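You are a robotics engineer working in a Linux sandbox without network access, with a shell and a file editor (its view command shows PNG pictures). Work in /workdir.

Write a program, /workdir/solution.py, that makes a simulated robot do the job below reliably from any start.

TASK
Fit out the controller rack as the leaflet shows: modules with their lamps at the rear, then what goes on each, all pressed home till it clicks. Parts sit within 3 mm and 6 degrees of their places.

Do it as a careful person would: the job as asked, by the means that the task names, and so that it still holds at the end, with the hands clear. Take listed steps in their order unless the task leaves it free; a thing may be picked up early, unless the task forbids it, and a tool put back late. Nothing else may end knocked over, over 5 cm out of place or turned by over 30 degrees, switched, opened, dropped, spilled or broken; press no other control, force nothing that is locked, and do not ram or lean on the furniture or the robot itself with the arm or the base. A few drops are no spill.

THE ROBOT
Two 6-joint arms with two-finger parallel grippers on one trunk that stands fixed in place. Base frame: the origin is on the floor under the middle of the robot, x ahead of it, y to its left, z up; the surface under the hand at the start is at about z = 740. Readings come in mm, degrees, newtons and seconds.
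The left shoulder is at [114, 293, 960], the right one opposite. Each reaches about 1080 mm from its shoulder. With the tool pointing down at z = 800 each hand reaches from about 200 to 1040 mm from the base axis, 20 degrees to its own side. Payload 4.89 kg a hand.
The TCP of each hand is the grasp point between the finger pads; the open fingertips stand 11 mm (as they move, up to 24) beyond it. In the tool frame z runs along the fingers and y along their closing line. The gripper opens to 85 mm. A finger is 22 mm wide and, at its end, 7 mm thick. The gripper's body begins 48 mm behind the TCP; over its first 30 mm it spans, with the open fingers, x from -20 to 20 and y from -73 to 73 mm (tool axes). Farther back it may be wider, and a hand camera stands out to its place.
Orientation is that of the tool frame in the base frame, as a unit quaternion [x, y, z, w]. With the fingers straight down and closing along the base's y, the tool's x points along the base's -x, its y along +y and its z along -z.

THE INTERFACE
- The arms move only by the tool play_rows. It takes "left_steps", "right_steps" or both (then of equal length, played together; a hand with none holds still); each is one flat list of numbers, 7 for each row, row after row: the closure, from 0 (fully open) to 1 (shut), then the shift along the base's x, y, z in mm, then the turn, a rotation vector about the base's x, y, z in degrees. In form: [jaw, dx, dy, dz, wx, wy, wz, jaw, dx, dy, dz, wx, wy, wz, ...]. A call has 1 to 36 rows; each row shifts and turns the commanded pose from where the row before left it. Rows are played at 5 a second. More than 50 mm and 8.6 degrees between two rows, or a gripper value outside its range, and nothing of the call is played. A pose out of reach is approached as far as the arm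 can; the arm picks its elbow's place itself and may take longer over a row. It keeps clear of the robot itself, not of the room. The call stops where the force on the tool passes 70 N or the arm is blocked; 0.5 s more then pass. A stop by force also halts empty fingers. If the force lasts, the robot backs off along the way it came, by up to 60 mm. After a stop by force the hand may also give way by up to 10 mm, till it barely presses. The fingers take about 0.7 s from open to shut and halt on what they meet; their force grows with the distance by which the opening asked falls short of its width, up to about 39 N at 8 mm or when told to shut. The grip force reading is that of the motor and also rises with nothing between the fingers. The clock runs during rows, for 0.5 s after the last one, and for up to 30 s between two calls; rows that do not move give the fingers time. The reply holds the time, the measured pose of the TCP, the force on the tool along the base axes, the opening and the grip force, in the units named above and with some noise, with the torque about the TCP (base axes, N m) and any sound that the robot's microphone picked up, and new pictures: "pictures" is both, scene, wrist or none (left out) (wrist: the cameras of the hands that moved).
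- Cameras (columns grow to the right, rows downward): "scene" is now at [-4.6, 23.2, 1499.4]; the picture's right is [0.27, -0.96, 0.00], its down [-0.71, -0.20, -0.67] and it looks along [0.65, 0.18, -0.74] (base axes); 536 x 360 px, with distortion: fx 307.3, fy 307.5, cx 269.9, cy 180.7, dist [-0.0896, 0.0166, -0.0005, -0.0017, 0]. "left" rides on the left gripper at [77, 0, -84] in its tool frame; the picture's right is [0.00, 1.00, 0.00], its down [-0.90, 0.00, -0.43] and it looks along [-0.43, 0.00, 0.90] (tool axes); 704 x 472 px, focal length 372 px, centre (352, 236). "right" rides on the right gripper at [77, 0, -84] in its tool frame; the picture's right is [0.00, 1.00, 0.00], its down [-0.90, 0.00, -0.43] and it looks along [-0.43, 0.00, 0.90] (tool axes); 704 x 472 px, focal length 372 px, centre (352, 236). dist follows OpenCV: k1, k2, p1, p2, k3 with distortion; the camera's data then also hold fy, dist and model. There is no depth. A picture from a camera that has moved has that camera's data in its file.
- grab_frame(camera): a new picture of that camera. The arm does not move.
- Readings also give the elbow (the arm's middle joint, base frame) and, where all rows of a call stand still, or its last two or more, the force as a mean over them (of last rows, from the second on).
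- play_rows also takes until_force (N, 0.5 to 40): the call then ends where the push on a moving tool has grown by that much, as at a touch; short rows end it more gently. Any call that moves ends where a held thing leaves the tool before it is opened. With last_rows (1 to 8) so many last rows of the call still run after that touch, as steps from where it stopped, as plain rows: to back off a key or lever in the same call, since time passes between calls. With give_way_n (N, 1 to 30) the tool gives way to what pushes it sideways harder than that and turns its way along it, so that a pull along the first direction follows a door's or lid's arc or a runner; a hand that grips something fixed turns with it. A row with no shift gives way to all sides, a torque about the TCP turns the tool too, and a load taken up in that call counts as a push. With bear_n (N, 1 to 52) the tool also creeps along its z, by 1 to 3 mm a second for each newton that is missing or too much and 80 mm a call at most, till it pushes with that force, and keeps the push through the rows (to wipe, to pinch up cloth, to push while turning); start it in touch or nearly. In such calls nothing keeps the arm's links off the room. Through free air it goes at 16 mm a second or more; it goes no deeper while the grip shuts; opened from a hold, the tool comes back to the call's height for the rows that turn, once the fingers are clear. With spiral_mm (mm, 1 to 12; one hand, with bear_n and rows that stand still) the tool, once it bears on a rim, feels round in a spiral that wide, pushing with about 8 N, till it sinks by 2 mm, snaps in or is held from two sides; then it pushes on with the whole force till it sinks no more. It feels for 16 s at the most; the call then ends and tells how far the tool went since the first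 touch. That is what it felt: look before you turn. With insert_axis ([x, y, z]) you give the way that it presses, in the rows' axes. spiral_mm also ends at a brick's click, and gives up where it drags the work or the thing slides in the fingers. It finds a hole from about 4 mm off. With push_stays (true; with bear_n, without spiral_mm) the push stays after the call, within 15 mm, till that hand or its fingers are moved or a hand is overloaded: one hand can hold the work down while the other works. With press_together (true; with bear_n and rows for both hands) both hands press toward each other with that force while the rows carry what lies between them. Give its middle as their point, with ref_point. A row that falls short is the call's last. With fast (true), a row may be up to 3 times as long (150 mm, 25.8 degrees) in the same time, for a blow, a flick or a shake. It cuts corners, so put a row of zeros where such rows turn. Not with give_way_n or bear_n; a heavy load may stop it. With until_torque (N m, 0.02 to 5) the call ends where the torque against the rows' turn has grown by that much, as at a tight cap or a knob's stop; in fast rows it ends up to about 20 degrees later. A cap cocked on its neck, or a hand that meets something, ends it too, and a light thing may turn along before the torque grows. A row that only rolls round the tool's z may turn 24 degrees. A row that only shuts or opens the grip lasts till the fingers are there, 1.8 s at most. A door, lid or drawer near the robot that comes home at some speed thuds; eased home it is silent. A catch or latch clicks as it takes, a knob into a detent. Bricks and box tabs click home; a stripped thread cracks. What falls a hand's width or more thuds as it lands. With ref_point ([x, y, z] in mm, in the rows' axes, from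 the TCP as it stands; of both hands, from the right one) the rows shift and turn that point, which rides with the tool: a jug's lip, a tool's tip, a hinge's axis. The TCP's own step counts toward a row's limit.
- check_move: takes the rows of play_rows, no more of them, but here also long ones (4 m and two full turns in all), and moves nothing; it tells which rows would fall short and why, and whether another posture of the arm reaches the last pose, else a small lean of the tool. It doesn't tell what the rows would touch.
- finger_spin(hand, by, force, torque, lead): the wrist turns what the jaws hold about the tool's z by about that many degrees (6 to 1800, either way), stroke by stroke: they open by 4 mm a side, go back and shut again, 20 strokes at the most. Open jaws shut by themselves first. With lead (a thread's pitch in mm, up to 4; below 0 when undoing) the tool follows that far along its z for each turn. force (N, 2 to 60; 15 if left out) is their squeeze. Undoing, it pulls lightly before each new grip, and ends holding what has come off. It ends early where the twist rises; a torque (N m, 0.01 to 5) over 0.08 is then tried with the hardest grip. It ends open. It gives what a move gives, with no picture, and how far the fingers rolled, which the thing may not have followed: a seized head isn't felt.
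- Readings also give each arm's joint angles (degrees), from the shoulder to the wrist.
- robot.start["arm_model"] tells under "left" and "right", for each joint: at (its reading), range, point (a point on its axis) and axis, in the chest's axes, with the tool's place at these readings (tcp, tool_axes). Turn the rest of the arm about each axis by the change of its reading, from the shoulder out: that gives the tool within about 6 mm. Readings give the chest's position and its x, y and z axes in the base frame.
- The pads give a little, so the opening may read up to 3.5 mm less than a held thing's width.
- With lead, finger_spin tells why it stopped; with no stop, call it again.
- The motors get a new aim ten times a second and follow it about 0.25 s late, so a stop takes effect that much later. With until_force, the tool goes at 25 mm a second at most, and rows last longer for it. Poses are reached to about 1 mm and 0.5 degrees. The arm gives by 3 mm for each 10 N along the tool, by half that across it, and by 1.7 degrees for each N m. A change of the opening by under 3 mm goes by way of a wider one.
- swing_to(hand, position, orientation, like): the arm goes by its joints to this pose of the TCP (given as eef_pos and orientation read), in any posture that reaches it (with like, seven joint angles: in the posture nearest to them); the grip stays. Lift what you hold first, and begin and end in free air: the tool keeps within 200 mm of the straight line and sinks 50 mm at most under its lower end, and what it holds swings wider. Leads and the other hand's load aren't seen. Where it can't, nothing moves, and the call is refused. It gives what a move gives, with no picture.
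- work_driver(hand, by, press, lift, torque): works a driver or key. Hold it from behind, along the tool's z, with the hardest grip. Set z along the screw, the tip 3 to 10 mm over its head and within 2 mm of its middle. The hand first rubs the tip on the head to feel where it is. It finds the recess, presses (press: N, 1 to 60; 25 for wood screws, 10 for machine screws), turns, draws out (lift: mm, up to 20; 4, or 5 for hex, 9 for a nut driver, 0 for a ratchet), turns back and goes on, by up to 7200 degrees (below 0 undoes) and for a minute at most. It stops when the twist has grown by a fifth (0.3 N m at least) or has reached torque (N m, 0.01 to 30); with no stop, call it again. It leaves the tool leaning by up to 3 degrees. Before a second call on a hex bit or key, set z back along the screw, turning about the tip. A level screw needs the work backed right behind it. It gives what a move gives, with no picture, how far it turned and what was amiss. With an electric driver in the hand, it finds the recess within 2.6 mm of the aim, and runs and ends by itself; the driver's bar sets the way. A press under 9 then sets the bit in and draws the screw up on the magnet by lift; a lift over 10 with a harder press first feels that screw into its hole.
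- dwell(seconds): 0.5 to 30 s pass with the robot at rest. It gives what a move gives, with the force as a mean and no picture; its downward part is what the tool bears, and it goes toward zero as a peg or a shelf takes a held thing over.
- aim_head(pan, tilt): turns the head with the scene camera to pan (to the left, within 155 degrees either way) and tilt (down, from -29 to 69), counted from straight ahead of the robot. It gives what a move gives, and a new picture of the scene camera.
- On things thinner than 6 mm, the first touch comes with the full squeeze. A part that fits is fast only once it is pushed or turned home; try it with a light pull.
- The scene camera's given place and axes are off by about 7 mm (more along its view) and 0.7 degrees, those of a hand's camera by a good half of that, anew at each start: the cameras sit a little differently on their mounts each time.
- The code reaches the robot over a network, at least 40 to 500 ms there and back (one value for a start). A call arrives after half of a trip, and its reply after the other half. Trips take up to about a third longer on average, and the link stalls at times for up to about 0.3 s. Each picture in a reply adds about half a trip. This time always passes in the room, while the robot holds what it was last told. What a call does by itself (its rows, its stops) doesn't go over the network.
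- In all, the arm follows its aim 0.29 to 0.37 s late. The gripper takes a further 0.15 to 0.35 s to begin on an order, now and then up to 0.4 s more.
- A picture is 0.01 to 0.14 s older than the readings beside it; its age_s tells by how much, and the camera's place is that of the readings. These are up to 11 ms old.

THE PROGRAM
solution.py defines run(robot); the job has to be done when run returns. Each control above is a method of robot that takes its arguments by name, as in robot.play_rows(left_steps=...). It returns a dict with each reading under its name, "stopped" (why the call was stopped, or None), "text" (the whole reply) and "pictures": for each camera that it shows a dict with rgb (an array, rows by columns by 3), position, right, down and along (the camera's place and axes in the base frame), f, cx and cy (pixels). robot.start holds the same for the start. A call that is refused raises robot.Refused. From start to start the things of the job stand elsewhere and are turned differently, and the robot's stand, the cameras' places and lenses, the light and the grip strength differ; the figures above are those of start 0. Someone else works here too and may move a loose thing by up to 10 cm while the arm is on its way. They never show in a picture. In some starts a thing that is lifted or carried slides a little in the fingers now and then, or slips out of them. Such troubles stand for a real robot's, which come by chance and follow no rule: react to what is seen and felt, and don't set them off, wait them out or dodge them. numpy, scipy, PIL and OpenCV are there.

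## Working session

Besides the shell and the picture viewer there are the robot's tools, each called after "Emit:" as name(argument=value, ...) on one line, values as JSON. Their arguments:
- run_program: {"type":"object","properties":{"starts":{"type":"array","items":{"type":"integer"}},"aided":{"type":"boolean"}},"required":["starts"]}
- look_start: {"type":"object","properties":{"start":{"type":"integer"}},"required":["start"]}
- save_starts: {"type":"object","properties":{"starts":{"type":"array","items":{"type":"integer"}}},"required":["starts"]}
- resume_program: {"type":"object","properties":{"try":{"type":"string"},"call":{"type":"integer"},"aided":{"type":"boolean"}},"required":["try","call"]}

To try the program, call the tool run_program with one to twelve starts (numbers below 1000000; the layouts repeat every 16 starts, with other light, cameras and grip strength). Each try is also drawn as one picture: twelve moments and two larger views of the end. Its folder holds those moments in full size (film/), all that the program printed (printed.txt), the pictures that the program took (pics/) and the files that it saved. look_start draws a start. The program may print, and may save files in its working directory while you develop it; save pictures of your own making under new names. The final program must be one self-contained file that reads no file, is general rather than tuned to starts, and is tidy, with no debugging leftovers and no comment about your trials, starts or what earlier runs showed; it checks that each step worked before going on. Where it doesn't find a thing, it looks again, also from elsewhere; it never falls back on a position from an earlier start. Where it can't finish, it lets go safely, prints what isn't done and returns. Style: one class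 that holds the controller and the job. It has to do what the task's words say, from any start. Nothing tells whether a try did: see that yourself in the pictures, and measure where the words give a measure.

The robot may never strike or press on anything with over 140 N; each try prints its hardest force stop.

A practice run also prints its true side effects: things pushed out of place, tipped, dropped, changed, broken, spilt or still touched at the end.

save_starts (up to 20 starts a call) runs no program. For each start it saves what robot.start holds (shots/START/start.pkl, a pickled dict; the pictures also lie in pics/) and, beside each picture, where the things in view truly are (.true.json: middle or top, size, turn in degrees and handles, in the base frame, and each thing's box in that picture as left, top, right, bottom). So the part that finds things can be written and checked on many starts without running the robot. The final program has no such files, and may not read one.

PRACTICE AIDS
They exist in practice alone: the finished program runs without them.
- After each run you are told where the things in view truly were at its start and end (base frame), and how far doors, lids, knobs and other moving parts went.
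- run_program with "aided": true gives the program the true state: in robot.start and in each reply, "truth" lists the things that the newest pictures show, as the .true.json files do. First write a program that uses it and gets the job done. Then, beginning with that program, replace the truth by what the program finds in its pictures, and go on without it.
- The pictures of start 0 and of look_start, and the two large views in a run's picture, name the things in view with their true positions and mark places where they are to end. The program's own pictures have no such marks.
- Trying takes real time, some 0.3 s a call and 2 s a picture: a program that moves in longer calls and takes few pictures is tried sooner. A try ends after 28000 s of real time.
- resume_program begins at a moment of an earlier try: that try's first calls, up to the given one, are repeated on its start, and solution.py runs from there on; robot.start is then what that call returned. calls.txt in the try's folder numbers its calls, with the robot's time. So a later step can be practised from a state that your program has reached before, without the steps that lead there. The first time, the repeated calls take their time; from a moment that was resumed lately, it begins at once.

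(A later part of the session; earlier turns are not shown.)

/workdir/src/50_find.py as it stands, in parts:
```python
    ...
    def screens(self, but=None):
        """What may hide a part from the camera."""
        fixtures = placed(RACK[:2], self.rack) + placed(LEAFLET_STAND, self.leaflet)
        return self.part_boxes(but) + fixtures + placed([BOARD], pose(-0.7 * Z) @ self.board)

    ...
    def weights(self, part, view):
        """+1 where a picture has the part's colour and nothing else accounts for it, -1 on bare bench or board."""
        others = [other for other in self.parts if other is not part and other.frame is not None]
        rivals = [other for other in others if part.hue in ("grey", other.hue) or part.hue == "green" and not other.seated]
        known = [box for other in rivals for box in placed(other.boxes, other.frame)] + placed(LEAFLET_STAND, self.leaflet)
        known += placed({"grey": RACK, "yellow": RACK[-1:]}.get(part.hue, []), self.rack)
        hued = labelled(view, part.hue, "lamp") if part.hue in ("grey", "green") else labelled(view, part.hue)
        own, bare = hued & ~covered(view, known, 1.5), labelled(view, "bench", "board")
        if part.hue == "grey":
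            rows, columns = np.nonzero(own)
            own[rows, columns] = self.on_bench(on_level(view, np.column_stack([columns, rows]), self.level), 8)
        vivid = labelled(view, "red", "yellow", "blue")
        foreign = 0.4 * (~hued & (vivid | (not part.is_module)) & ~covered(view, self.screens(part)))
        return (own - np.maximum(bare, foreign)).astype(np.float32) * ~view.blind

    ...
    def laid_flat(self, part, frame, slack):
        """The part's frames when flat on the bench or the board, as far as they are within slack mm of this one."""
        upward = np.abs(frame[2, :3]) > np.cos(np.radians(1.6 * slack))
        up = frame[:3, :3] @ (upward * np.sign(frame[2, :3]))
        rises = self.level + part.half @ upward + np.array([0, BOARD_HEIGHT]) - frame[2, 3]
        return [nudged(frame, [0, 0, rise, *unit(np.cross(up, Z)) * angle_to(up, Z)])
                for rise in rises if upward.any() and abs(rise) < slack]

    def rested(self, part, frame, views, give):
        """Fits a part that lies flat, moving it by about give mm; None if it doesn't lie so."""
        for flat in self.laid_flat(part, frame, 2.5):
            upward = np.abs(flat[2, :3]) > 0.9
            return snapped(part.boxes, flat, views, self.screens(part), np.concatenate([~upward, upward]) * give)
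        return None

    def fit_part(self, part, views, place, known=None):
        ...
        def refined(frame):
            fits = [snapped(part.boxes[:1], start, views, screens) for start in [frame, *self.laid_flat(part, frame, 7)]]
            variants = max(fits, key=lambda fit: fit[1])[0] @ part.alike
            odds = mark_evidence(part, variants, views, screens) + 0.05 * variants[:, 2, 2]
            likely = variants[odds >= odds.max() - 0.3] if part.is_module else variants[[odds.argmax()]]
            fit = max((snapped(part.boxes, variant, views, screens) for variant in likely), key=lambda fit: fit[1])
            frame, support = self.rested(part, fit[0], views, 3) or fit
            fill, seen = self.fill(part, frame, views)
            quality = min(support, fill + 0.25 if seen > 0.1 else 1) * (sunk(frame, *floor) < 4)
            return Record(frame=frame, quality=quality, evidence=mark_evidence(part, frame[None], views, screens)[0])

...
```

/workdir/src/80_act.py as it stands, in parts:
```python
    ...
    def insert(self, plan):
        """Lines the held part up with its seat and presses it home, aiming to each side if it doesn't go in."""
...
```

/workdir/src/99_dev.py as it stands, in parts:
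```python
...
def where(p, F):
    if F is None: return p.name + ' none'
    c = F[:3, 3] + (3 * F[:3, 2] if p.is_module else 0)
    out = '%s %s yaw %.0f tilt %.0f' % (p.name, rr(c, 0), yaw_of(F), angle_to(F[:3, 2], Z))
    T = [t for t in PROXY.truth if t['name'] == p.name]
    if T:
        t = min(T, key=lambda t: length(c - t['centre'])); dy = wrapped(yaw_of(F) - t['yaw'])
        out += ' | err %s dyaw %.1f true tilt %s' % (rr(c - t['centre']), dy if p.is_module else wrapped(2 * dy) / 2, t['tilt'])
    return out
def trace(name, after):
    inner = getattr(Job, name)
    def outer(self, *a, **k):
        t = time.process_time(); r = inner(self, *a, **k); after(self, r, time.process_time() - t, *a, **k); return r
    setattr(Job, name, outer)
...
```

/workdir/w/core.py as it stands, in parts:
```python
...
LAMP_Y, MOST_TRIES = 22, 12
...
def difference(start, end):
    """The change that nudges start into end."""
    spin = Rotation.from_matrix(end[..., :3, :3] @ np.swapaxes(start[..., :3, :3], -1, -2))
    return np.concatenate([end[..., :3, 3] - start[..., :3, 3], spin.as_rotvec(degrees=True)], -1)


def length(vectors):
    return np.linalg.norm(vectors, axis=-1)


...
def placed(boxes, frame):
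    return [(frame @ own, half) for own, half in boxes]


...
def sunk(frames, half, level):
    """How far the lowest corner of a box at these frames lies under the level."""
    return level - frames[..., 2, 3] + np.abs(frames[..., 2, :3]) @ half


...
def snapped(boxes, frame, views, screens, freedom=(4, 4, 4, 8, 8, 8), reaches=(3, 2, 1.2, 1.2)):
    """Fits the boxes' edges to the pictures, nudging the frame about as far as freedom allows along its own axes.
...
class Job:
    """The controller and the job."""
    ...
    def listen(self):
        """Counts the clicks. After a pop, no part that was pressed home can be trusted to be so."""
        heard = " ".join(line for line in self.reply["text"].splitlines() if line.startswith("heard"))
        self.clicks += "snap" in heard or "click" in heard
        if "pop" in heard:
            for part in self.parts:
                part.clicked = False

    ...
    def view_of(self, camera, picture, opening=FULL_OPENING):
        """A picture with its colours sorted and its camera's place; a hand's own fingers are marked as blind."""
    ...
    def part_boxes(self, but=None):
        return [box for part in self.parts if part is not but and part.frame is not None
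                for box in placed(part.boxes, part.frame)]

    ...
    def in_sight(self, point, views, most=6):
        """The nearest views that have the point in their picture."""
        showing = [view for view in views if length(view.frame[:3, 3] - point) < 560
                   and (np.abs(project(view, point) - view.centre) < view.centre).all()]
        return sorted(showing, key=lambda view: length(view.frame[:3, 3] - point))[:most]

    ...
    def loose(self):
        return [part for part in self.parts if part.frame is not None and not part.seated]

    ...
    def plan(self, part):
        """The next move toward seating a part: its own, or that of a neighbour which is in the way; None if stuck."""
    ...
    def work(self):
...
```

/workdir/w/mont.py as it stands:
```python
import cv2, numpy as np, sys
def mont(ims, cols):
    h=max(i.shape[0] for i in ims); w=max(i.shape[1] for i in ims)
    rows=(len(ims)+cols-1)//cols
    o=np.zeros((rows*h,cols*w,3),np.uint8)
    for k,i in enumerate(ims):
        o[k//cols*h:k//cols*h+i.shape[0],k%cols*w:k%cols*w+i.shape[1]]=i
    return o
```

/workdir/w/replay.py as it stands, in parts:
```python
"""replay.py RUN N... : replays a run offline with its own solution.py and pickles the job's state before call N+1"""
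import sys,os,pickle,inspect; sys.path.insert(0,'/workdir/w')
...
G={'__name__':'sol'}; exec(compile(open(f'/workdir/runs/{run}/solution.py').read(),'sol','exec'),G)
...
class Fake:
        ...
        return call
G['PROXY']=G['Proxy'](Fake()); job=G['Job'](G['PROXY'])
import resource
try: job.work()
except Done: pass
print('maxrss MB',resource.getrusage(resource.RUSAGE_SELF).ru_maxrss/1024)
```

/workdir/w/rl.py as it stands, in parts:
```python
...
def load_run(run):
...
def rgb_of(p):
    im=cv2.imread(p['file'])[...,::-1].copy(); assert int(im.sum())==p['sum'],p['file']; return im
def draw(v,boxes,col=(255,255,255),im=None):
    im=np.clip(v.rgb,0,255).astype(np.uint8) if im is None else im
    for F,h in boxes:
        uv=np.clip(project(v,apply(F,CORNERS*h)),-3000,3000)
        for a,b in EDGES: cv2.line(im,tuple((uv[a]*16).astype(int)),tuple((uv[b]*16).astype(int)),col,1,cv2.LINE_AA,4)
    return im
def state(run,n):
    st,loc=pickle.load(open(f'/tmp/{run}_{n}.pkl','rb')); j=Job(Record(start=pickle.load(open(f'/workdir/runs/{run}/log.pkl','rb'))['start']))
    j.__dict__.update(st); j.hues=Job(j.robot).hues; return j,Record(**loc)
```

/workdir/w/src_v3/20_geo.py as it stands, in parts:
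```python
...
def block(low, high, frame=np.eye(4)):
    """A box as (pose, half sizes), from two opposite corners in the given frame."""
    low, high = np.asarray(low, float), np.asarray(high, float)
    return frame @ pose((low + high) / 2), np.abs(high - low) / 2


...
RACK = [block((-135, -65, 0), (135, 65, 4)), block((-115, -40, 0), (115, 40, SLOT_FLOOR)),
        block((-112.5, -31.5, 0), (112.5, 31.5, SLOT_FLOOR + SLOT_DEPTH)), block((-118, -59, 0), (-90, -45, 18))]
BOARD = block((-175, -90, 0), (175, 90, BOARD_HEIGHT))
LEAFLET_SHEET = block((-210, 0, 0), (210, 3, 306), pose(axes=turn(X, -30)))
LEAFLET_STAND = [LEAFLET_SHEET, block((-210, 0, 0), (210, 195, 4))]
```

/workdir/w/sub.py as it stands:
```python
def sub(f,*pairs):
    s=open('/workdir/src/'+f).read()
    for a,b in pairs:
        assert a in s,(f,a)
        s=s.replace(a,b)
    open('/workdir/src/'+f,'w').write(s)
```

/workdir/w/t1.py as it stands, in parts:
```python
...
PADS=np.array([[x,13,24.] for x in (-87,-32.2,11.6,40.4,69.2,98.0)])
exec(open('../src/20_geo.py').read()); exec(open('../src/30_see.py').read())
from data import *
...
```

```bash
cd /workdir/w && python - <<'E'
s=open('replay.py').read()
s=s.replace("G['PROXY']=G['Proxy'](Fake()); job=G['Job'](G['PROXY'])","""G['PROXY']=G['Proxy'](Fake()); job=G['Job'](G['PROXY'])
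if G.get('DROPS'):
    import re
    drops=[int(re.search(r' c(\\d+) ',l).group(1)) for l in open(f'/workdir/runs/{run}/trace.txt') if 'DROPPING' in l]
    def dropping(j,hand,goal,load=(),boxes=None):
        n=len(G['PROXY'].log)
        c=[c for c in drops if 0<=c-n<=2 and all(D['log'][i][0]=='play_rows' for i in range(n,c+2))]
        if load and j.carrying.home and c:
            drops.remove(c[0])
            for i in range(n,c[0]+2):
                j.reply=G['PROXY'].play_rows(**D['log'][i][1]); j.listen()
            j.closure[hand]=1.0
            return False
        return G['core_travel'](j,hand,goal,load,boxes)
    G['Job'].travel=dropping""")
open('replay.py','w').write(s)
E
(OMP_NUM_THREADS=1 timeout 560 python replay.py 017_start38 284 296 > r38.out 2>&1 & OMP_NUM_THREADS=1 timeout 560 python replay.py 017_start37 751 > r37.out 2>&1; wait; tail -n 4 r38.out r37.out)
```

```text
==> r38.out <==
saved 284
saved 296
maxrss MB 315.8515625

==> r37.out <==
saved 751
maxrss MB 351.859375
```

```bash
cd /workdir/w && cat > t20.py <<'E'
from rl import *
ims=[]
for run,n in (('017_start38',296),('017_start37',751)):
    j,L=state(run,n); print(run,L.part.name,L.part.frame[:3,3].round(),[ (p.name[:5],p.frame[:3,3].round().tolist()) for p in j.loose()])
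    for v in L.views[:2] if hasattr(L,'views') else []:
        ims.append(draw(v,placed(L.part.boxes,L.part.frame)))
    if not hasattr(L,'views'):
        D=load_run(run)
        for p in [p for p in D['pics'] if p['call']<=n][-2:]:
            v=j.view_of(p['cam'],dict(p,rgb=rgb_of(p))); ims.append(draw(v,placed(L.part.boxes,L.part.frame)))
im=np.vstack([np.hstack(ims[:2]),np.hstack(ims[2:4])]); cv2.imwrite('/workdir/w/ghost.png',im[...,::-1])
E
OMP_NUM_THREADS=1 python t20.py
```

```text
017_start38 terminal block [ 716. -235.  809.] [('termi', [716.0, -235.0, 809.0]), ('termi', [739.0, 34.0, 759.0]), ('termi', [773.0, 286.0, 759.0]), ('memor', [555.0, 22.0, 751.0]), ('power', [605.0, 39.0, 759.0])]
017_start37 terminal block [ 600. -197.  765.] [('termi', [595.0, -217.0, 755.0]), ('termi', [600.0, -197.0, 765.0]), ('memor', [451.0, 1.0, 751.0]), ('power', [458.0, 468.0, 751.0])]Traceback (most recent call last):
  File "/workdir/w/t20.py", line 11, in <module>
    im=np.vstack([np.hstack(ims[:2]),np.hstack(ims[2:4])]); cv2.imwrite('/workdir/w/ghost.png',im[...,::-1])
                  ~~~~~~~~~^^^^^^^^^
    return _nx.concatenate(arrs, 1, dtype=dtype, casting=casting)
           ~~~~~~~~~~~~~~~^^^^^^^^^^^^^^^^^^^^^^^^^^^^^^^^^^^^^^^
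ValueError: need at least one array to concatenate
```

```bash
cd /workdir/w && cat > t20.py <<'E'
from rl import *
ims=[]
for run,n in (('017_start38',296),('017_start37',751)):
    j,L=state(run,n); D=load_run(run)
    for p in [p for p in D['pics'] if p['call']<=n][-2:]:
        v=j.view_of(p['cam'],dict(p,rgb=rgb_of(p))); im=None
        for q in j.loose(): im=draw(v,placed(q.boxes,q.frame),im=im)
        ims.append(im)
im=np.vstack([np.hstack(ims[:2]),np.hstack(ims[2:4])]); cv2.imwrite('/workdir/w/ghost.png',im[...,::-1])
E
OMP_NUM_THREADS=1 python t20.py
```

```text
(no output)
```

View /workdir/w/ghost.png

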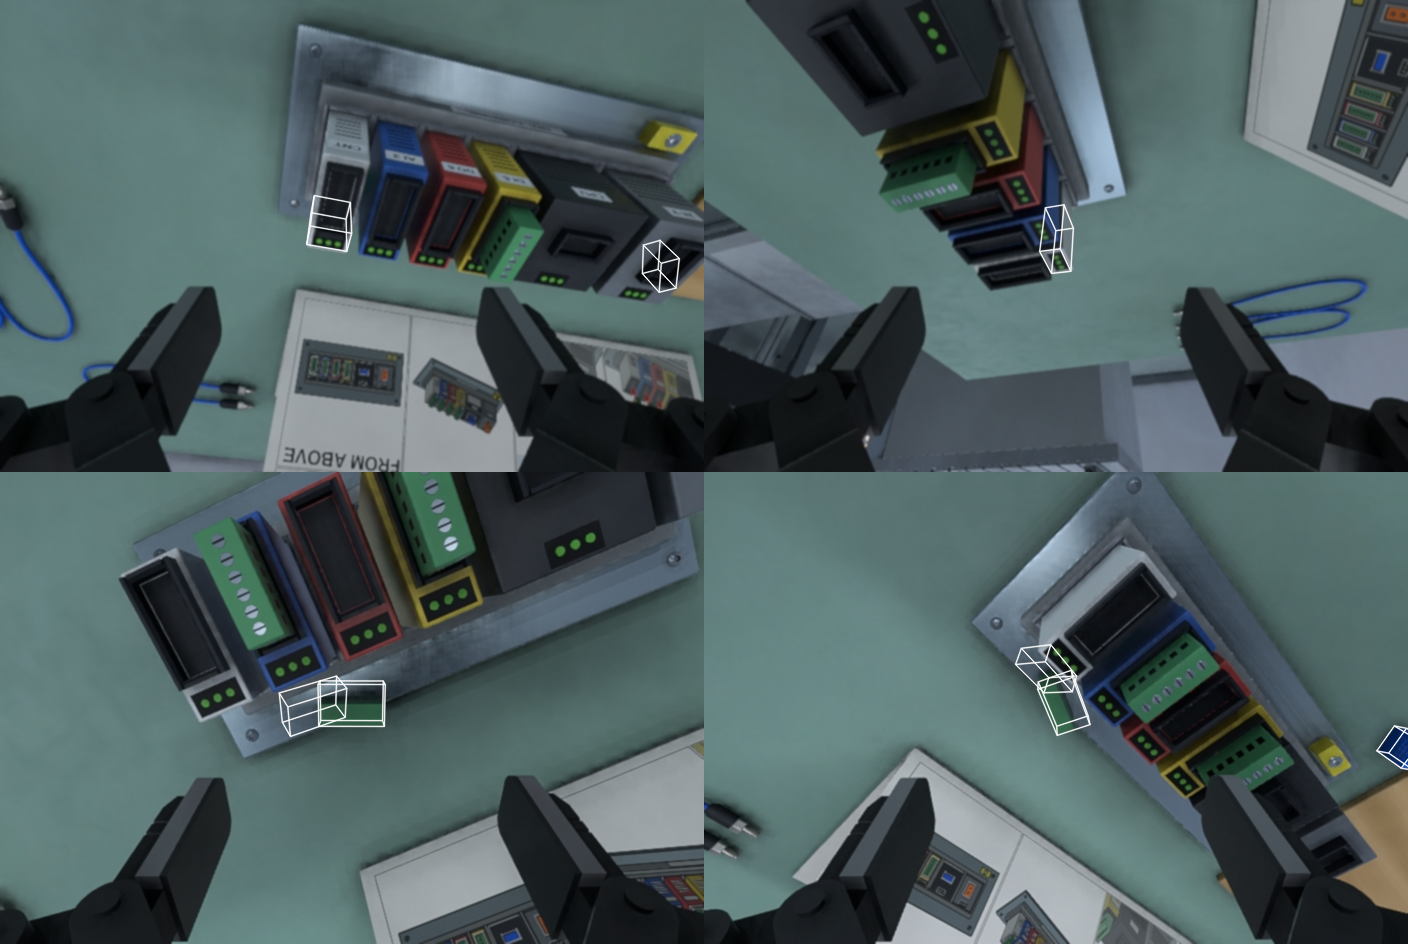

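```bash
cd /workdir && rm -rf w/src_v4 && cp -r src w/src_v4 && python - <<'E'
import sys; sys.path.insert(0,'w')
from sub import sub
sub('50_find.py',
("""        rivals = [other for other in others if part.hue in ("grey", other.hue) or part.hue == "green" and not other.seated]
        known = [box for other in rivals for box in placed(other.boxes, other.frame)] + placed(LEAFLET_STAND, self.leaflet)
        known += placed({"grey": RACK, "yellow": RACK[-1:]}.get(part.hue, []), self.rack)
""",
"""        known = placed(LEAFLET_STAND, self.leaflet) + placed({"grey": RACK, "yellow": RACK[-1:]}.get(part.hue, []), self.rack)
        for other in others:
            if part.hue in ("grey", other.hue):
                known += placed(other.boxes, other.frame)
            elif part.hue == "green" and other.is_module:
                known += placed([LAMPS] if other.seated else other.boxes, other.frame)
"""),
("""    def rested(self, part, frame, views, give):
        \"\"\"Fits a part that lies flat, moving it by about give mm; None if it doesn't lie so.\"\"\"
        for flat in self.laid_flat(part, frame, 2.5):
            upward = np.abs(flat[2, :3]) > 0.9
            return snapped(part.boxes, flat, views, self.screens(part), np.concatenate([~upward, upward]) * give)
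        return None
""",
"""    def rested(self, part, frame, support, views, give):
        \"\"\"Lays a fitted part flat and fits it again within about give mm, unless its edges then match far worse.\"\"\"
        for flat in self.laid_flat(part, frame, 2.5):
            upward = np.abs(flat[2, :3]) > 0.9
            lying = snapped(part.boxes, flat, views, self.screens(part), np.concatenate([~upward, upward]) * give)
            if lying[1] > support - 0.2:
                return lying
        return frame, support
"""),
("""            frame, support = self.rested(part, fit[0], views, 3) or fit
            fill, seen = self.fill(part, frame, views)
            quality = min(support, fill + 0.25 if seen > 0.1 else 1) * (sunk(frame, *floor) < 4)
""",
"""            frame, support = self.rested(part, *fit, views, 3)
            fill, seen = self.fill(part, frame, views)
            quality = min(support, fill + 0.25 if seen > 0.1 else part.hue == "grey") * (sunk(frame, *floor) < 4)
"""))
sub('80_act.py',
("""        frame, support = self.rested(part, part.frame, [view], 1.0) or \\
            snapped(part.boxes, part.frame, [view], self.screens(part), (0.3,) * 6)
""",
"""        fit = snapped(part.boxes, part.frame, [view], self.screens(part), (0.3,) * 6)
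        frame, support = self.rested(part, *fit, [view], 1.0)
"""))
sub('20_geo.py',
("""BOARD = block(""","""LAMPS = block((-8, LAMP_Y - 3, 30), (8, LAMP_Y + 3, 33))
BOARD = block("""))
E
./build.sh; cat w/t5.py; cat w/off.py
```

```text
1748 solution.py
from off import *
ad=Job.adopt
def adopt(j,p,f): p.fit=f; return ad(j,p,f)
Job.adopt=adopt
for s in map(int,sys.argv[1:]):
    L,j,V,st=setup(s); T={t['name']:t for t in L['truth']}; lf=T['controller leaflet']
    vs=[v for v in V if v.tag in('survey',)]
    j.map_bench([v for v in V if v.tag!='cart']+[j.view_of('scene',st['pictures']['scene'])])
    t=time.time(); j.detect(vs); out=[]; qs=[]; t=time.time()-t
    j.map_clutter([v for v in V if v.tag!='cart'])
    for p in j.parts:
        if p.frame is None: out.append(p.name+' MISSING %.2f'%p.fit.quality); continue
        d,dy,tl,tt=compare(p,L['truth']); f=p.fit; qs.append((f.quality,length(d)))
        if length(d)>2 or (abs(dy)>3 and tt<40) or abs(tl-tt)>3 or f.quality<0.7:
            out.append('%s d%s yaw%.1f tilt %.0f/%d q %.2f ev %.2f'%(p.name,d.round(1),dy,tl,tt,f.quality,f.evidence))
    p=j.parts[10]; c=''
    if p.frame is not None:
        cv=[v for v in V if v.tag=='cart']; j.adopt(p,j.fit_part(p,cv,p.frame[:3,3],p.frame))
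        c='cart q %.2f tilt %s ev %s'%(p.fit.quality,np.round(compare(p,L['truth'])[2:]),[np.round(mark_evidence(p,p.frame[None],[v],j.screens(p))[0],2).item() for v in cv])
    pickle.dump(dict(frames=[p.frame for p in j.parts],**{k:getattr(j,k) for k in 'rack racks level bench board leaflet bare clutter'.split()}),open(f'/tmp/state{s}.pkl','wb'))
    print(s,'t %.1f'%t,np.median(qs,0).round(2),'leaf',(apply(j.leaflet,[[0,96,0]])[0,:2]-lf['centre'][:2]).round(1),'%.1f'%wrapped(yaw(j.leaflet)-lf['yaw']),c,*['\n    '+o for o in out],flush=True)
import sys,time; sys.path.insert(0,'/workdir/w')
exec(compile(open('/workdir/w/core.py').read(),'/workdir/w/core.py','exec'))
from data import *
from mont import mont
def setup(s):
    L=load(s); st=pickle.load(open(f'/workdir/shots/{s}/start.pkl','rb')); j=Job(Record(start=st))
    V=[j.view_of(e['h'],e['pic']) for e in L['log']]
    for h in ('right','left'):
        sg=[(v,rack_in(v,740)) for v,e in zip(V,L['log']) if e['h']==h]
        j.calibrate(h,[x for x in sg if x[1]])
    j.heading=0.
    for v,e in zip(V,L['log']): j.mounted(v); v.tag=e['tag']
    return L,j,V,st
def yaw(F): return np.degrees(np.arctan2(F[1,0],F[0,0]))
def draw(v,boxes,col=(255,255,255),im=None):
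    im=np.clip(v.rgb,0,255).astype(np.uint8) if im is None else im
    for F,h in boxes:
        uv=np.clip(project(v,apply(F,CORNERS*h)),-3000,3000)
        for a,b in EDGES: cv2.line(im,tuple((uv[a]*16).astype(int)),tuple((uv[b]*16).astype(int)),col,1,cv2.LINE_AA,4)
    return im
def compare(p,T):
    c=p.frame[:3,3]+(3*p.frame[:3,2] if p.is_module else 0)
    t=min([t for t in T if t['name']==p.name],key=lambda t:length(c-t['centre']))
    dy=wrapped(yaw(p.frame)-t['yaw']); dy=dy if p.is_module else wrapped(2*dy)/2
    return c-t['centre'],dy,angle_to(p.frame[:3,2],Z),t['tilt']
```

```bash
cd /workdir/w && cat > shadow.py <<'E'
"""shadow.py RUN [last call]: replays a run with its own code; at each confirm / examine fit / detect also runs the new code on a copy"""
import sys,copy,re; sys.path.insert(0,'/workdir/w')
src=open('/workdir/w/replay.py').read().split("import resource")[0]
last=int(sys.argv[2]) if len(sys.argv)>2 else 10**6; sys.argv=sys.argv[:2]
exec(src)
import numpy as np
def twin(j):
    k=rl.Job.__new__(rl.Job); k.__dict__=dict(j.__dict__); k.parts=[copy.copy(p) for p in j.parts]
    for p,q in zip(j.parts,k.parts):
        if p.module is not None: q.module=k.parts[[m is p.module for m in j.parts].index(True)]
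    return k
def tw(k,j,p): return k.parts[[m is p for m in j.parts].index(True)]
def n(): 
    if len(G['PROXY'].log)>last: raise Done
    return len(G['PROXY'].log)
J=G['Job']; oc,of,od=J.confirm,J.fit_part,J.detect; stats=[]
def far(a,b): return (a is None)!=(b is None) or a is not None and (rl.length(rl.difference(a,b)[:3])>0.7 or rl.length(rl.difference(a,b)[3:])>1.5)
def confirm(j,p,v):
    k=twin(j); q=tw(k,j,p); rn=k.confirm(q,v); r=oc(j,p,v)
    if r!=rn or far(p.frame,q.frame): print(n(),'confirm',r,G['where'](p,p.frame),'\n      new',rn,G['where'](p,q.frame),flush=True)
    return r
def fit_part(j,p,vs,place,known=None):
    r=of(j,p,vs,place,known)
    if known is not None:
        k=twin(j); rn=k.fit_part(tw(k,j,p),vs,place,known)
        if far(r.frame,rn.frame) or abs(r.quality-rn.quality)>.1: print(n(),'fit %.2f'%r.quality,G['where'](p,r.frame),'\n      new %.2f'%rn.quality,G['where'](p,rn.frame),flush=True)
    return r
def detect(j,vs):
    k=twin(j); k.detect(vs); od(j,vs)
    for p,q in zip(j.parts,k.parts):
        if far(p.frame,q.frame): print(n(),'detect',G['where'](p,p.frame),'\n      new',G['where'](p,q.frame),flush=True)
J.confirm,J.fit_part,J.detect=confirm,fit_part,detect
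try: job.work()
except Done: pass
print('end',n if 0 else '')
E
(for r in "017_start36 260" "017_start38 430" "014_start16" "014_start19"; do echo == $r; OMP_NUM_THREADS=1 python shadow.py $r; done > sh1.out 2>&1 &
for r in "017_start37 760" "014_start17" "014_start23"; do echo == $r; OMP_NUM_THREADS=1 python shadow.py $r; done > sh2.out 2>&1; wait; cut -c1-150 sh1.out sh2.out)
```

```text
Still running in the background as job /tmp/bash_jobs.1000/81dae103ed48 (pid 21708).
```

```bash
cd /workdir/w && cat sh1.out sh2.out | sed 's/terminal block/TB/; s/ module//; s/true tilt/tt/; s/\.0\b//g; s/, /,/g' | cut -c1-130 | head -150
```

```text
== 017_start36 260
130 detect input [795,-31,751] yaw -37 tilt 90 | err [1,0.1,-3.2] dyaw 3.9 tt 87 
      new input [795,-31,753] yaw -37 tilt 87 | err [1,0.1,-1] dyaw 3.9 tt 87
136 fit 0.57 input [794,-31,751] yaw -37 tilt 90 | err [0.2,0.4,-3.2] dyaw 4.1 tt 87 
      new 0.91 input [795,-31,753] yaw -37 tilt 87 | err [0.6,-0.2,-0.7] dyaw 4.2 tt 87
139 confirm False input [794,-30,751] yaw -37 tilt 90 | err [0.2,0.5,-3.2] dyaw 4 tt 87 
      new True input [794,-31,753] yaw -39 tilt 87 | err [0.4,0.2,-1] dyaw 1.8 tt 87
145 fit 0.30 input [795,-31,751] yaw -39 tilt 90 | err [0.8,-0.4,-3.2] dyaw 1.8 tt 87 
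      new 0.96 input [795,-31,753] yaw -39 tilt 87 | err [0.6,-0.1,-0.6] dyaw 1.8 tt 87
158 fit 0.41 input [794,-31,751] yaw 142 tilt 90 | err [0,-0.1,-3.2] dyaw -177.4 tt 87 
      new 0.90 input [795,-31,753] yaw -38 tilt 87 | err [0.7,-0.1,-0.6] dyaw 2.7 tt 87
164 detect input none 
      new input [795,-31,753] yaw -38 tilt 87 | err [0.7,-0.1,-0.7] dyaw 2.8 tt 87
181 detect input none 
      new input [795,-31,753] yaw -37 tilt 87 | err [0.9,-0,-0.8] dyaw 3.7 tt 87
197 detect input none 
      new input [795,-31,753] yaw -41 tilt 87 | err [0.7,-0,-1.2] dyaw -0.3 tt 87
216 fit 0.49 input [795,-31,751] yaw 140 tilt 90 | err [1.2,-0.4,-3.2] dyaw -178.8 tt 87 
      new 0.95 input [795,-31,753] yaw -40 tilt 87 | err [0.7,-0,-0.6] dyaw 1.2 tt 87
226 fit 0.49 input [795,-31,751] yaw 140 tilt 90 | err [1,-0.5,-3.2] dyaw -179.3 tt 87 
      new 0.94 input [795,-31,753] yaw -41 tilt 87 | err [0.6,-0.1,-0.6] dyaw 0.2 tt 87
233 detect input [794,-31,751] yaw -38 tilt 90 | err [0.2,0.4,-3.2] dyaw 3 tt 87 
      new input [795,-31,753] yaw -38 tilt 87 | err [0.7,0,-0.6] dyaw 3 tt 87
237 fit 0.38 input [795,-31,751] yaw -39 tilt 90 | err [0.9,-0.5,-3.2] dyaw 1.7 tt 87 
      new 0.95 input [795,-31,753] yaw -39 tilt 87 | err [0.8,-0.2,-0.8] dyaw 1.7 tt 87
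243 detect input [794,-31,751] yaw 136 tilt 90 | err [0.1,-0,-3.2] dyaw 176.7 tt 87 
      new input [795,-31,753] yaw -44 tilt 87 | err [0.6,-0.1,-0.6] dyaw -3.3 tt 87
247 fit 0.47 input [795,-31,751] yaw 139 tilt 90 | err [1,-0.5,-3.2] dyaw -179.7 tt 87 
      new 0.93 input [794,-31,753] yaw -41 tilt 87 | err [0.5,-0.1,-0.7] dyaw 0.1 tt 87
259 fit 0.42 input [794,-31,751] yaw -38 tilt 90 | err [0.2,-0.1,-3.2] dyaw 3 tt 87 
      new 0.90 input [795,-31,753] yaw -38 tilt 87 | err [0.7,-0.2,-0.7] dyaw 3 tt 87
end 
== 017_start38 430
284 detect TB [718,-221,811] yaw -178 tilt 2 | err [27.9,-73.9,-25.8] dyaw -88.1 tt 0 
      new TB none
288 fit 0.74 TB [717,-234,808] yaw 180 tilt 88 | err [27.3,-86.5,-28.6] dyaw 89.5 tt 0 
      new 0.00 TB [709,-209,796] yaw -61 tilt 26 | err [19,-61.8,-41.2] dyaw 28.6 tt 0
290 fit 0.71 TB [716,-235,809] yaw -1 tilt 91 | err [25.8,-87.5,-28] dyaw 89.1 tt 0 
      new 0.00 TB [716,-235,809] yaw -1 tilt 91 | err [25.8,-87.5,-28] dyaw 89.1 tt 0
292 fit 0.84 TB [716,-235,809] yaw -1 tilt 89 | err [25.9,-87.6,-28] dyaw 89 tt 0 
      new 0.00 TB [716,-235,809] yaw -1 tilt 89 | err [25.9,-87.6,-28] dyaw 89 tt 0
294 fit 0.85 TB [716,-235,809] yaw 179 tilt 89 | err [25.8,-87.5,-28] dyaw 89.2 tt 0 
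      new 0.00 TB [716,-235,809] yaw 179 tilt 89 | err [25.8,-87.5,-28] dyaw 89.2 tt 0
296 fit 0.84 TB [716,-235,809] yaw -1 tilt 89 | err [26.1,-87.6,-28] dyaw 89 tt 0 
      new 0.00 TB [716,-235,809] yaw -1 tilt 89 | err [26.1,-87.6,-28] dyaw 89 tt 0
300 fit 0.71 TB [716,-236,809] yaw -180 tilt 84 | err [26.2,-88.7,-27.9] dyaw -89.9 tt 0 
      new 0.00 TB [716,-236,809] yaw -180 tilt 84 | err [26.2,-88.7,-27.9] dyaw -89.9 tt 0
303 fit 0.82 TB [718,-235,809] yaw -0 tilt 87 | err [27.6,-88,-28.5] dyaw 89.8 tt 0 
      new 0.00 TB [718,-235,809] yaw -0 tilt 87 | err [27.6,-88,-28.5] dyaw 89.8 tt 0
305 fit 0.69 TB [717,-233,808] yaw -180 tilt 92 | err [27.4,-86.4,-28.5] dyaw -89.6 tt 0 
      new 0.00 TB [717,-233,808] yaw -180 tilt 92 | err [27.4,-86.4,-28.5] dyaw -89.6 tt 0
307 fit 0.70 TB [718,-235,809] yaw -180 tilt 89 | err [27.6,-87.7,-28.3] dyaw -89.5 tt 0 
      new 0.00 TB [717,-233,809] yaw 180 tilt 87 | err [26.8,-86.3,-28.4] dyaw 89.6 tt 0
309 fit 0.73 TB [717,-235,809] yaw 0 tilt 88 | err [26.8,-87.6,-28.1] dyaw -89.7 tt 0 
      new 0.00 TB [717,-235,809] yaw 0 tilt 88 | err [26.8,-87.6,-28.1] dyaw -89.7 tt 0
313 fit 0.81 TB [716,-235,809] yaw 179 tilt 89 | err [25.8,-87.7,-28] dyaw 89.5 tt 0 
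      new 0.00 TB [716,-235,809] yaw 179 tilt 89 | err [25.8,-87.7,-28] dyaw 89.5 tt 0
315 fit 0.68 TB [718,-233,809] yaw -0 tilt 92 | err [27.7,-86.5,-28.3] dyaw 89.8 tt 0 
      new 0.00 TB [718,-233,809] yaw -0 tilt 92 | err [27.7,-86.5,-28.3] dyaw 89.8 tt 0
317 fit 0.68 TB [718,-233,809] yaw 180 tilt 92 | err [27.7,-86.4,-28.2] dyaw 89.5 tt 0 
      new 0.00 TB [718,-233,809] yaw 180 tilt 92 | err [27.7,-86.4,-28.2] dyaw 89.5 tt 0
319 fit 0.74 TB [718,-233,809] yaw -0 tilt 88 | err [27.7,-86.5,-28.3] dyaw 89.8 tt 0 
      new 0.00 TB [718,-233,809] yaw 180 tilt 92 | err [27.7,-86.5,-28.3] dyaw 89.5 tt 0
321 fit 0.75 TB [716,-233,809] yaw 180 tilt 87 | err [26.4,-86,-28.1] dyaw 89.9 tt 0 
      new 0.00 TB [716,-233,809] yaw 180 tilt 87 | err [26.4,-86,-28.1] dyaw 89.9 tt 0
325 fit 0.88 TB [717,-235,809] yaw -1 tilt 91 | err [27.1,-87.7,-28.4] dyaw 89.2 tt 0 
      new 0.00 TB [717,-235,809] yaw -1 tilt 91 | err [27.1,-87.7,-28.4] dyaw 89.2 tt 0
327 fit 0.86 TB [718,-234,809] yaw -0 tilt 92 | err [27.9,-86.6,-28.4] dyaw 89.9 tt 0 
      new 0.00 TB [718,-234,809] yaw -0 tilt 92 | err [27.9,-86.6,-28.4] dyaw 89.9 tt 0
329 fit 0.86 TB [718,-234,809] yaw -0 tilt 92 | err [27.9,-86.6,-28.4] dyaw 89.9 tt 0 
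      new 0.00 TB [718,-234,809] yaw -0 tilt 92 | err [27.9,-86.6,-28.4] dyaw 89.9 tt 0
331 fit 0.91 TB [718,-234,808] yaw -0 tilt 92 | err [27.9,-86.6,-28.5] dyaw 89.9 tt 0 
      new 0.00 TB [718,-234,808] yaw -0 tilt 92 | err [27.9,-86.6,-28.5] dyaw 89.9 tt 0
333 fit 0.76 TB [718,-234,809] yaw -0 tilt 92 | err [27.8,-86.6,-28.5] dyaw 90 tt 0 
      new 0.00 TB [718,-234,809] yaw -0 tilt 92 | err [27.8,-86.6,-28.5] dyaw 90 tt 0
337 fit 0.70 TB [716,-233,808] yaw -1 tilt 86 | err [26.1,-85.9,-28.7] dyaw 89 tt 0 
      new 0.00 TB [716,-233,808] yaw -1 tilt 86 | err [26.1,-85.9,-28.7] dyaw 89 tt 0
339 fit 0.56 TB [716,-233,808] yaw 176 tilt 86 | err [25.7,-86.2,-28.7] dyaw 85.8 tt 0 
      new 0.00 TB [716,-233,808] yaw 176 tilt 86 | err [25.7,-86.2,-28.7] dyaw 85.8 tt 0
341 fit 0.79 TB [716,-235,809] yaw 0 tilt 91 | err [25.8,-87.7,-27.8] dyaw -89.7 tt 0 
      new 0.00 TB [716,-235,809] yaw 180 tilt 88 | err [26.1,-87.8,-27.9] dyaw 89.8 tt 0
343 fit 0.80 TB [716,-235,809] yaw 1 tilt 88 | err [26,-87.8,-27.9] dyaw -88.6 tt 0 
      new 0.00 TB [716,-235,809] yaw 1 tilt 88 | err [26,-87.8,-27.9] dyaw -88.6 tt 0
345 fit 0.73 TB [716,-235,809] yaw -179 tilt 88 | err [25.9,-87.9,-27.9] dyaw -89.4 tt 0 
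      new 0.00 TB [716,-235,809] yaw -179 tilt 88 | err [25.9,-87.9,-27.9] dyaw -89.4 tt 0
349 fit 0.88 TB [716,-234,809] yaw 179 tilt 91 | err [26.4,-87.3,-28] dyaw 89.3 tt 0 
      new 0.00 TB [716,-234,809] yaw 179 tilt 91 | err [26.4,-87.3,-28] dyaw 89.3 tt 0
351 fit 0.88 TB [718,-234,808] yaw -179 tilt 91 | err [27.8,-86.6,-28.5] dyaw -89.1 tt 0 
      new 0.00 TB [718,-234,808] yaw -179 tilt 91 | err [27.8,-86.6,-28.5] dyaw -89.1 tt 0
353 fit 0.89 TB [718,-234,809] yaw 0 tilt 91 | err [27.8,-86.6,-28.4] dyaw -89.5 tt 0 
      new 0.00 TB [718,-234,809] yaw 0 tilt 91 | err [27.8,-86.6,-28.4] dyaw -89.5 tt 0
355 fit 0.91 TB [718,-234,809] yaw -179 tilt 91 | err [27.8,-86.6,-28.5] dyaw -89.4 tt 0 
      new 0.00 TB [718,-234,809] yaw -179 tilt 91 | err [27.8,-86.6,-28.5] dyaw -89.4 tt 0
357 fit 0.72 TB [716,-233,809] yaw 179 tilt 87 | err [26.4,-86,-28.1] dyaw 89.4 tt 0 
      new 0.00 TB [716,-233,809] yaw 179 tilt 87 | err [26.4,-86,-28.1] dyaw 89.4 tt 0
361 fit 0.50 TB [721,-236,808] yaw -177 tilt 80 | err [31.1,-88.5,-29.2] dyaw -87.5 tt 0 
      new 0.00 TB [721,-236,808] yaw -177 tilt 80 | err [31.1,-88.5,-29.2] dyaw -87.5 tt 0
367 detect TB [714,-220,823] yaw -178 tilt 57 | err [24,-73.2,-14] dyaw -87.5 tt 0 
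      new TB none
371 fit 0.53 TB [713,-221,824] yaw -1 tilt 126 | err [23,-74.1,-13.3] dyaw 88.8 tt 0 
      new 0.00 TB [713,-221,824] yaw -1 tilt 126 | err [23,-74.1,-13.3] dyaw 88.8 tt 0
377 detect TB [711,-194,826] yaw 8 tilt 126 | err [20.9,-47.1,-10.8] dyaw -82.4 tt 0 
      new TB none
381 fit 0.54 TB [712,-196,823] yaw 8 tilt 48 | err [22.1,-48.6,-14.3] dyaw -82.5 tt 0 
      new 0.00 TB [712,-196,823] yaw 8 tilt 48 | err [22.1,-48.6,-14.3] dyaw -82.5 tt 0
387 detect TB [738,-208,773] yaw -100 tilt 89 | err [48.3,-61.2,-63.9] dyaw -9.5 tt 0 
      new TB none
391 fit 0.29 TB [737,-195,794] yaw 59 tilt 92 | err [47.5,-47.6,-43.3] dyaw -31.3 tt 0 
      new 0.00 TB [737,-195,794] yaw 59 tilt 92 | err [47.5,-47.6,-43.3] dyaw -31.3 tt 0
397 detect TB [721,-219,815] yaw 179 tilt 36 | err [31.2,-72.2,-21.6] dyaw 89 tt 0 
      new TB none
401 fit 0.25 TB [721,-219,816] yaw 5 tilt 149 | err [31.1,-71.5,-21.2] dyaw -84.8 tt 0 
      new 0.00 TB [713,-214,823] yaw 19 tilt 81 | err [22.8,-67.1,-14.5] dyaw -71 tt 0
407 detect TB [716,-176,808] yaw 1 tilt 89 | err [25.8,-29.4,-28.6] dyaw -88.6 tt 0 
      new TB none
end 
== 014_start16
end 
== 014_start19
end 
== 017_start37 760
376 detect TB [591,-24,746] yaw 1 tilt 90 | err [51.4,123.3,-90.7] dyaw -88.5 tt 0 
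      new TB none
380 fit 0.39 TB [590,-23,747] yaw 154 tilt 97 | err [160.4,15.2,-4.2] dyaw 54.6 tt 0 
      new 0.00 TB [590,-23,747] yaw 154 tilt 97 | err [160.4,15.2,-4.2] dyaw 54.6 tt 0
386 detect TB [562,-96,819] yaw -2 tilt 79 | err [22.2,51.2,-17.9] dyaw 88.4 tt 0 
      new TB none
390 fit 0.59 TB [562,-95,819] yaw 91 tilt 90 | err [21.7,52,-17.8] dyaw 0.8 tt 0 
      new 0.00 TB [562,-95,819] yaw 91 tilt 90 | err [21.7,52,-17.8] dyaw 0.8 tt 0
392 fit 0.48 TB [562,-95,820] yaw 24 tilt 89 | err [21.7,51.6,-17] dyaw -66.3 tt 0 
      new 0.00 TB [562,-95,820] yaw 24 tilt 89 | err [21.7,51.6,-17] dyaw -66.3 tt 0
399 detect TB [560,-96,822] yaw -177 tilt 87 | err [19.7,51,-14.8] dyaw -87 tt 0 
      new TB none
403 fit 0.74 TB [562,-95,820] yaw 20 tilt 88 | err [21.6,51.6,-16.9] dyaw -69.9 tt 0 
      new 0.00 TB [562,-95,820] yaw 20 tilt 88 | err [21.6,51.6,-16.9] dyaw -69.9 tt 0
405 fit 0.50 TB [562,-95,820] yaw -113 tilt 90 | err [21.5,51.7,-16.8] dyaw -23.4 tt 0 
      new 0.00 TB [562,-95,820] yaw -113 tilt 90 | err [21.5,51.7,-16.8] dyaw -23.4 tt 0
412 detect TB [533,-119,779] yaw 0 tilt 85 | err [-7,27.5,-58.1] dyaw -89.8 tt 0 
      new TB none
416 fit 0.50 TB [522,-110,782] yaw -11 tilt 4 | err [-17.9,37.4,-54.7] dyaw 78.9 tt 0 
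      new 0.00 TB [533,-119,779] yaw -180 tilt 85 | err [-7,27.5,-58.1] dyaw -89.8 tt 0
442 detect TB [549,-39,780] yaw -133 tilt 78 | err [9.4,107.5,-57.3] dyaw -43.3 tt 0 
      new TB none
508 detect TB [587,-243,753] yaw 0 tilt 10 | err [47.1,-96.1,-84] dyaw -90 tt 0 
      new TB none
512 fit 0.28 TB [585,-244,754] yaw 171 tilt 22 | err [45.1,-97,-82.9] dyaw 81.5 tt 0 
      new 0.00 TB [585,-244,754] yaw 171 tilt 22 | err [45.1,-97,-82.9] dyaw 81.5 tt 0
518 detect TB [573,-109,772] yaw 7 tilt 73 | err [32.8,37.6,-64.9] dyaw -82.8 tt 0 
      new TB none
522 fit 0.33 TB [563,-117,782] yaw 120 tilt 89 | err [23.5,29.7,-54.9] dyaw 29.6 tt 0 
```

```bash
cd /workdir/w && sed 's/terminal block/TB/; s/ module//; s/true tilt/tt/; s/\.0\b//g; s/, /,/g' sh2.out | cut -c1-130 | sed -n '/^522/,$p' | head -60; cat > t21.py <<'E'
from rl import *
j,L=state('017_start37',751); p=L.part
for q in j.loose():
    if q is not p and q.name==p.name: q.frame=None; q.given_up=True
print(p.frame.round(2), p.oriented)
pl=j.plan(p); print(pl and (pl.cost,pl.hand,pl.home,pl.width,pl.opening))
E
OMP_NUM_THREADS=1 python t21.py; (OMP_NUM_THREADS=1 python t5.py 0 1 2 3 4 5 6 7 > t5a.out 2>&1 & OMP_NUM_THREADS=1 python t5.py 8 9 10 11 12 13 14 15 > t5b.out 2>&1; wait; cut -c1-140 t5a.out t5b.out)
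```

```text
522 fit 0.33 TB [563,-117,782] yaw 120 tilt 89 | err [23.5,29.7,-54.9] dyaw 29.6 tt 0 
      new 0.00 TB [571,-112,773] yaw -178 tilt 76 | err [31.4,35.3,-64.1] dyaw -88 tt 0
528 detect TB [595,-217,755] yaw -156 tilt 61 | err [54.8,-70.4,-81.7] dyaw -66.1 tt 0 
      new TB none
575 detect TB [588,-83,758] yaw 179 tilt 12 | err [47.9,63.9,-79.1] dyaw 89.3 tt 0 
      new TB [605,-198,759] yaw 157 tilt 180 | err [0.5,-0.8,-0.9] dyaw -0.5 tt 180
579 fit 0.28 TB [589,-81,755] yaw -180 tilt 8 | err [48.7,66,-82.4] dyaw -89.9 tt 0 
      new 0.00 TB [589,-81,755] yaw -180 tilt 8 | err [48.7,66,-82.4] dyaw -89.9 tt 0
620 detect TB [537,-126,766] yaw -89 tilt 10 | err [-2.8,20.9,-70.8] dyaw 1.3 tt 0 
      new TB [606,-192,754] yaw 157 tilt 90 | err [2.3,4.7,-6] dyaw 0.3 tt 180
647 detect TB [561,-43,818] yaw 103 tilt 88 | err [20.6,104.3,-19.4] dyaw 12.8 tt 0 
      new TB none
651 fit 0.44 TB [560,-41,818] yaw 81 tilt 89 | err [20,105.5,-18.5] dyaw -9.4 tt 0 
      new 0.00 TB [560,-41,818] yaw 81 tilt 89 | err [20,105.5,-18.5] dyaw -9.4 tt 0
658 detect TB [606,-193,754] yaw 157 tilt 88 | err [1.9,4,-5.6] dyaw -0.4 tt 180 
      new TB [604,-198,759] yaw -22 tilt 0 | err [0.1,-1.4,-0.9] dyaw 0.7 tt 180
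662 fit 0.68 TB [606,-193,754] yaw 158 tilt 90 | err [2.5,4.3,-5.8] dyaw 1.2 tt 180 
      new 0.93 TB [604,-198,760] yaw -23 tilt 1 | err [-0.1,-1.1,0.4] dyaw -0.1 tt 180
664 fit 0.56 TB [606,-192,754] yaw -22 tilt 90 | err [2.3,4.7,-5.8] dyaw 0.9 tt 180 
      new 0.95 TB [604,-198,760] yaw 157 tilt 178 | err [0,-0.9,0.2] dyaw 0.2 tt 180
666 fit 0.56 TB [606,-192,754] yaw -23 tilt 89 | err [1.9,5.1,-5.9] dyaw 0.1 tt 180 
      new 0.96 TB [604,-198,760] yaw 157 tilt 179 | err [0,-0.9,0.2] dyaw 0.3 tt 180
668 fit 0.60 TB [606,-192,754] yaw 157 tilt 89 | err [1.9,5,-5.9] dyaw 0.2 tt 180 
      new 0.98 TB [604,-198,760] yaw 157 tilt 179 | err [-0,-1,0.1] dyaw 0.3 tt 180
670 fit 0.63 TB [606,-192,754] yaw 158 tilt 88 | err [1.9,5.2,-6] dyaw 0.5 tt 180 
      new 0.98 TB [604,-198,760] yaw 157 tilt 179 | err [0.1,-1,0.1] dyaw 0.4 tt 180
692 fit 0.67 TB [606,-192,754] yaw -23 tilt 90 | err [1.7,4.5,-6] dyaw 0.4 tt 180 
      new 0.96 TB [604,-198,760] yaw 157 tilt 178 | err [-0.2,-1.1,0] dyaw 0.2 tt 180
694 fit 0.69 TB [606,-192,754] yaw 157 tilt 90 | err [1.7,4.6,-6] dyaw 0.1 tt 180 
      new 0.97 TB [604,-198,760] yaw -23 tilt 179 | err [-0.1,-1.2,0.1] dyaw 0.3 tt 180
696 fit 0.69 TB [606,-192,754] yaw -23 tilt 90 | err [1.7,4.5,-5.9] dyaw 0.1 tt 180 
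      new 0.79 TB [604,-198,759] yaw 157 tilt 180 | err [0.2,-1.4,-0.9] dyaw 0.3 tt 180
698 fit 0.74 TB [606,-192,754] yaw -23 tilt 90 | err [1.8,4.6,-6] dyaw -0.1 tt 180 
      new 0.84 TB [604,-198,759] yaw 157 tilt 180 | err [0.2,-1.3,-0.9] dyaw 0.3 tt 180
747 detect TB [606,-193,754] yaw 157 tilt 90 | err [2.2,5,-5.9] dyaw 0.3 tt 180 
      new TB none
751 fit 0.77 TB [600,-197,765] yaw 160 tilt 91 | err [-4.3,1.3,4.7] dyaw 3 tt 180 
      new 0.00 TB [610,-192,752] yaw 157 tilt 83 | err [6.2,5.7,-7.6] dyaw 0.5 tt 180
end 
== 014_start17
end 
== 014_start23
end 
[[-1.0000e-02  3.9000e-01 -9.2000e-01  5.9974e+02]
 [ 1.0000e-02  9.2000e-01  3.9000e-01 -1.9667e+02]
 [ 1.0000e+00  0.0000e+00 -2.0000e-02  7.6465e+02]
 [ 0.0000e+00  0.0000e+00  0.0000e+00  1.0000e+00]] True
(np.float64(5.591669698278101), 'left', False, np.float64(34.0), np.float64(50.0))
Still running in the background as job /tmp/bash_jobs.1000/c49ca30c4f27 (pid 21870).
```

```bash
cd /workdir/w && cat > t22.py <<'E'
from rl import *
j,L=state('017_start37',751); D=load_run('017_start37'); ims=[]
P=[p for p in D['pics'] if 655<=p['call']<=751 and p['cam']=='left']
V=[j.view_of(p['cam'],dict(p,rgb=rgb_of(p))) for p in P]
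V=j.in_sight(j.rack[:3,3],V,14)
for h in (3,4,5,6,7,8,9,10):
    box=block((-135,-65,h-.4),(135,65,h))
    print(h,[round(snapped([block((-135+a,-65+a,h-.4),(135-a,65-a,h))],j.rack,V,j.part_boxes()+placed(RACK[1:],j.rack),(0,)*6,(1.2,))[1],2) for a in (-2,0,2)])
V.sort(key=lambda v:-v.frame[2,2])
for v in V[:2]:
    im=draw(v,placed([RACK[0]],j.rack),(255,0,0)); ims.append(im)
cv2.imwrite('plate.png',np.hstack(ims)[...,::-1])
E
OMP_NUM_THREADS=1 python t22.py; sleep 120; cut -c1-140 t5a.out t5b.out
```

```text
3 [np.float64(0.36), np.float64(0.27), np.float64(0.1)]
4 [np.float64(0.24), np.float64(0.44), np.float64(0.18)]
5 [np.float64(0.14), np.float64(0.5), np.float64(0.2)]
6 [np.float64(0.14), np.float64(0.52), np.float64(0.27)]
7 [np.float64(0.2), np.float64(0.53), np.float64(0.22)]
8 [np.float64(0.2), np.float64(0.57), np.float64(0.19)]
9 [np.float64(0.17), np.float64(0.51), np.float64(0.19)]
10 [np.float64(0.11), np.float64(0.35), np.float64(0.27)]
0 t 30.3 [0.95 0.69] leaf [ 2.8 -2. ] -0.2 cart q 0.96 tilt [0. 0.] ev [2.99, 2.08, 0.0]
1 t 27.1 [0.91 1.33] leaf [2.9 0.5] 0.5 cart q 0.96 tilt [0. 0.] ev [3.36, 2.52, 0.0]
2 t 31.6 [0.95 0.8 ] leaf [ 2.1 -2.3] 0.5 cart q 0.84 tilt [0. 0.] ev [0.0, 0.0, 0.0]
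3 t 29.7 [0.93 0.77] leaf [ 2.2 -0.5] 0.4 cart q 0.92 tilt [0. 0.] ev [2.57, 2.74, 0.0]
4 t 29.0 [0.94 0.79] leaf [ 1.2 -1.2] 0.8 cart q 0.97 tilt [0. 0.] ev [0.76, 0.69, 0.0]
5 t 42.8 [0.89 0.65] leaf [ 1.9 -0.1] 0.3 cart q 0.80 tilt [0. 0.] ev [0.41, 3.15, 0.0]
6 t 46.8 [0.97 0.8 ] leaf [ 3.8 -2. ] -0.6 cart q 0.81 tilt [0. 0.] ev [1.36, 2.04, 0.0]
7 t 35.1 [0.96 0.89] leaf [ 1.8 -0.8] -0.2 cart q 0.94 tilt [90. 90.] ev [1.35, 0.88, 0.88]
8 t 29.4 [0.94 1.43] leaf [ 1.7 -1.5] 0.6 cart q 0.95 tilt [0. 0.] ev [0.0, 0.0]
9 t 30.0 [0.95 1.01] leaf [ 1.5 -1.3] 0.2 cart q 0.88 tilt [0. 0.] ev [2.51, 1.03, 0.0]
10 t 29.1 [0.97 1.09] leaf [ 1.2 -2.6] 0.0 cart q 0.96 tilt [0. 0.] ev [2.21, 0.0, 0.0]
11 t 35.4 [0.95 1.34] leaf [ 1.9 -0.5] 0.4 cart q 0.97 tilt [0. 0.] ev [0.0, 0.0, 0.0]
12 t 29.8 [0.97 0.4 ] leaf [ 2.1 -0.8] 0.3 cart q 0.95 tilt [0. 0.] ev [2.71, 1.95, 0.0]
13 t 29.2 [0.97 0.71] leaf [ 3.4 -2.3] 0.0 cart q 0.88 tilt [0. 0.] ev [1.32, 1.46, 0.0]
14 t 46.8 [0.97 0.88] leaf [ 1.6 -0.7] 0.3 cart q 0.88 tilt [0. 0.] ev [1.72, 0.0, 0.0]
15 t 29.9 [0.96 0.78] leaf [ 1.3 -0.3] 0.1 cart q 0.94 tilt [0. 0.] ev [3.15, 0.0]
```

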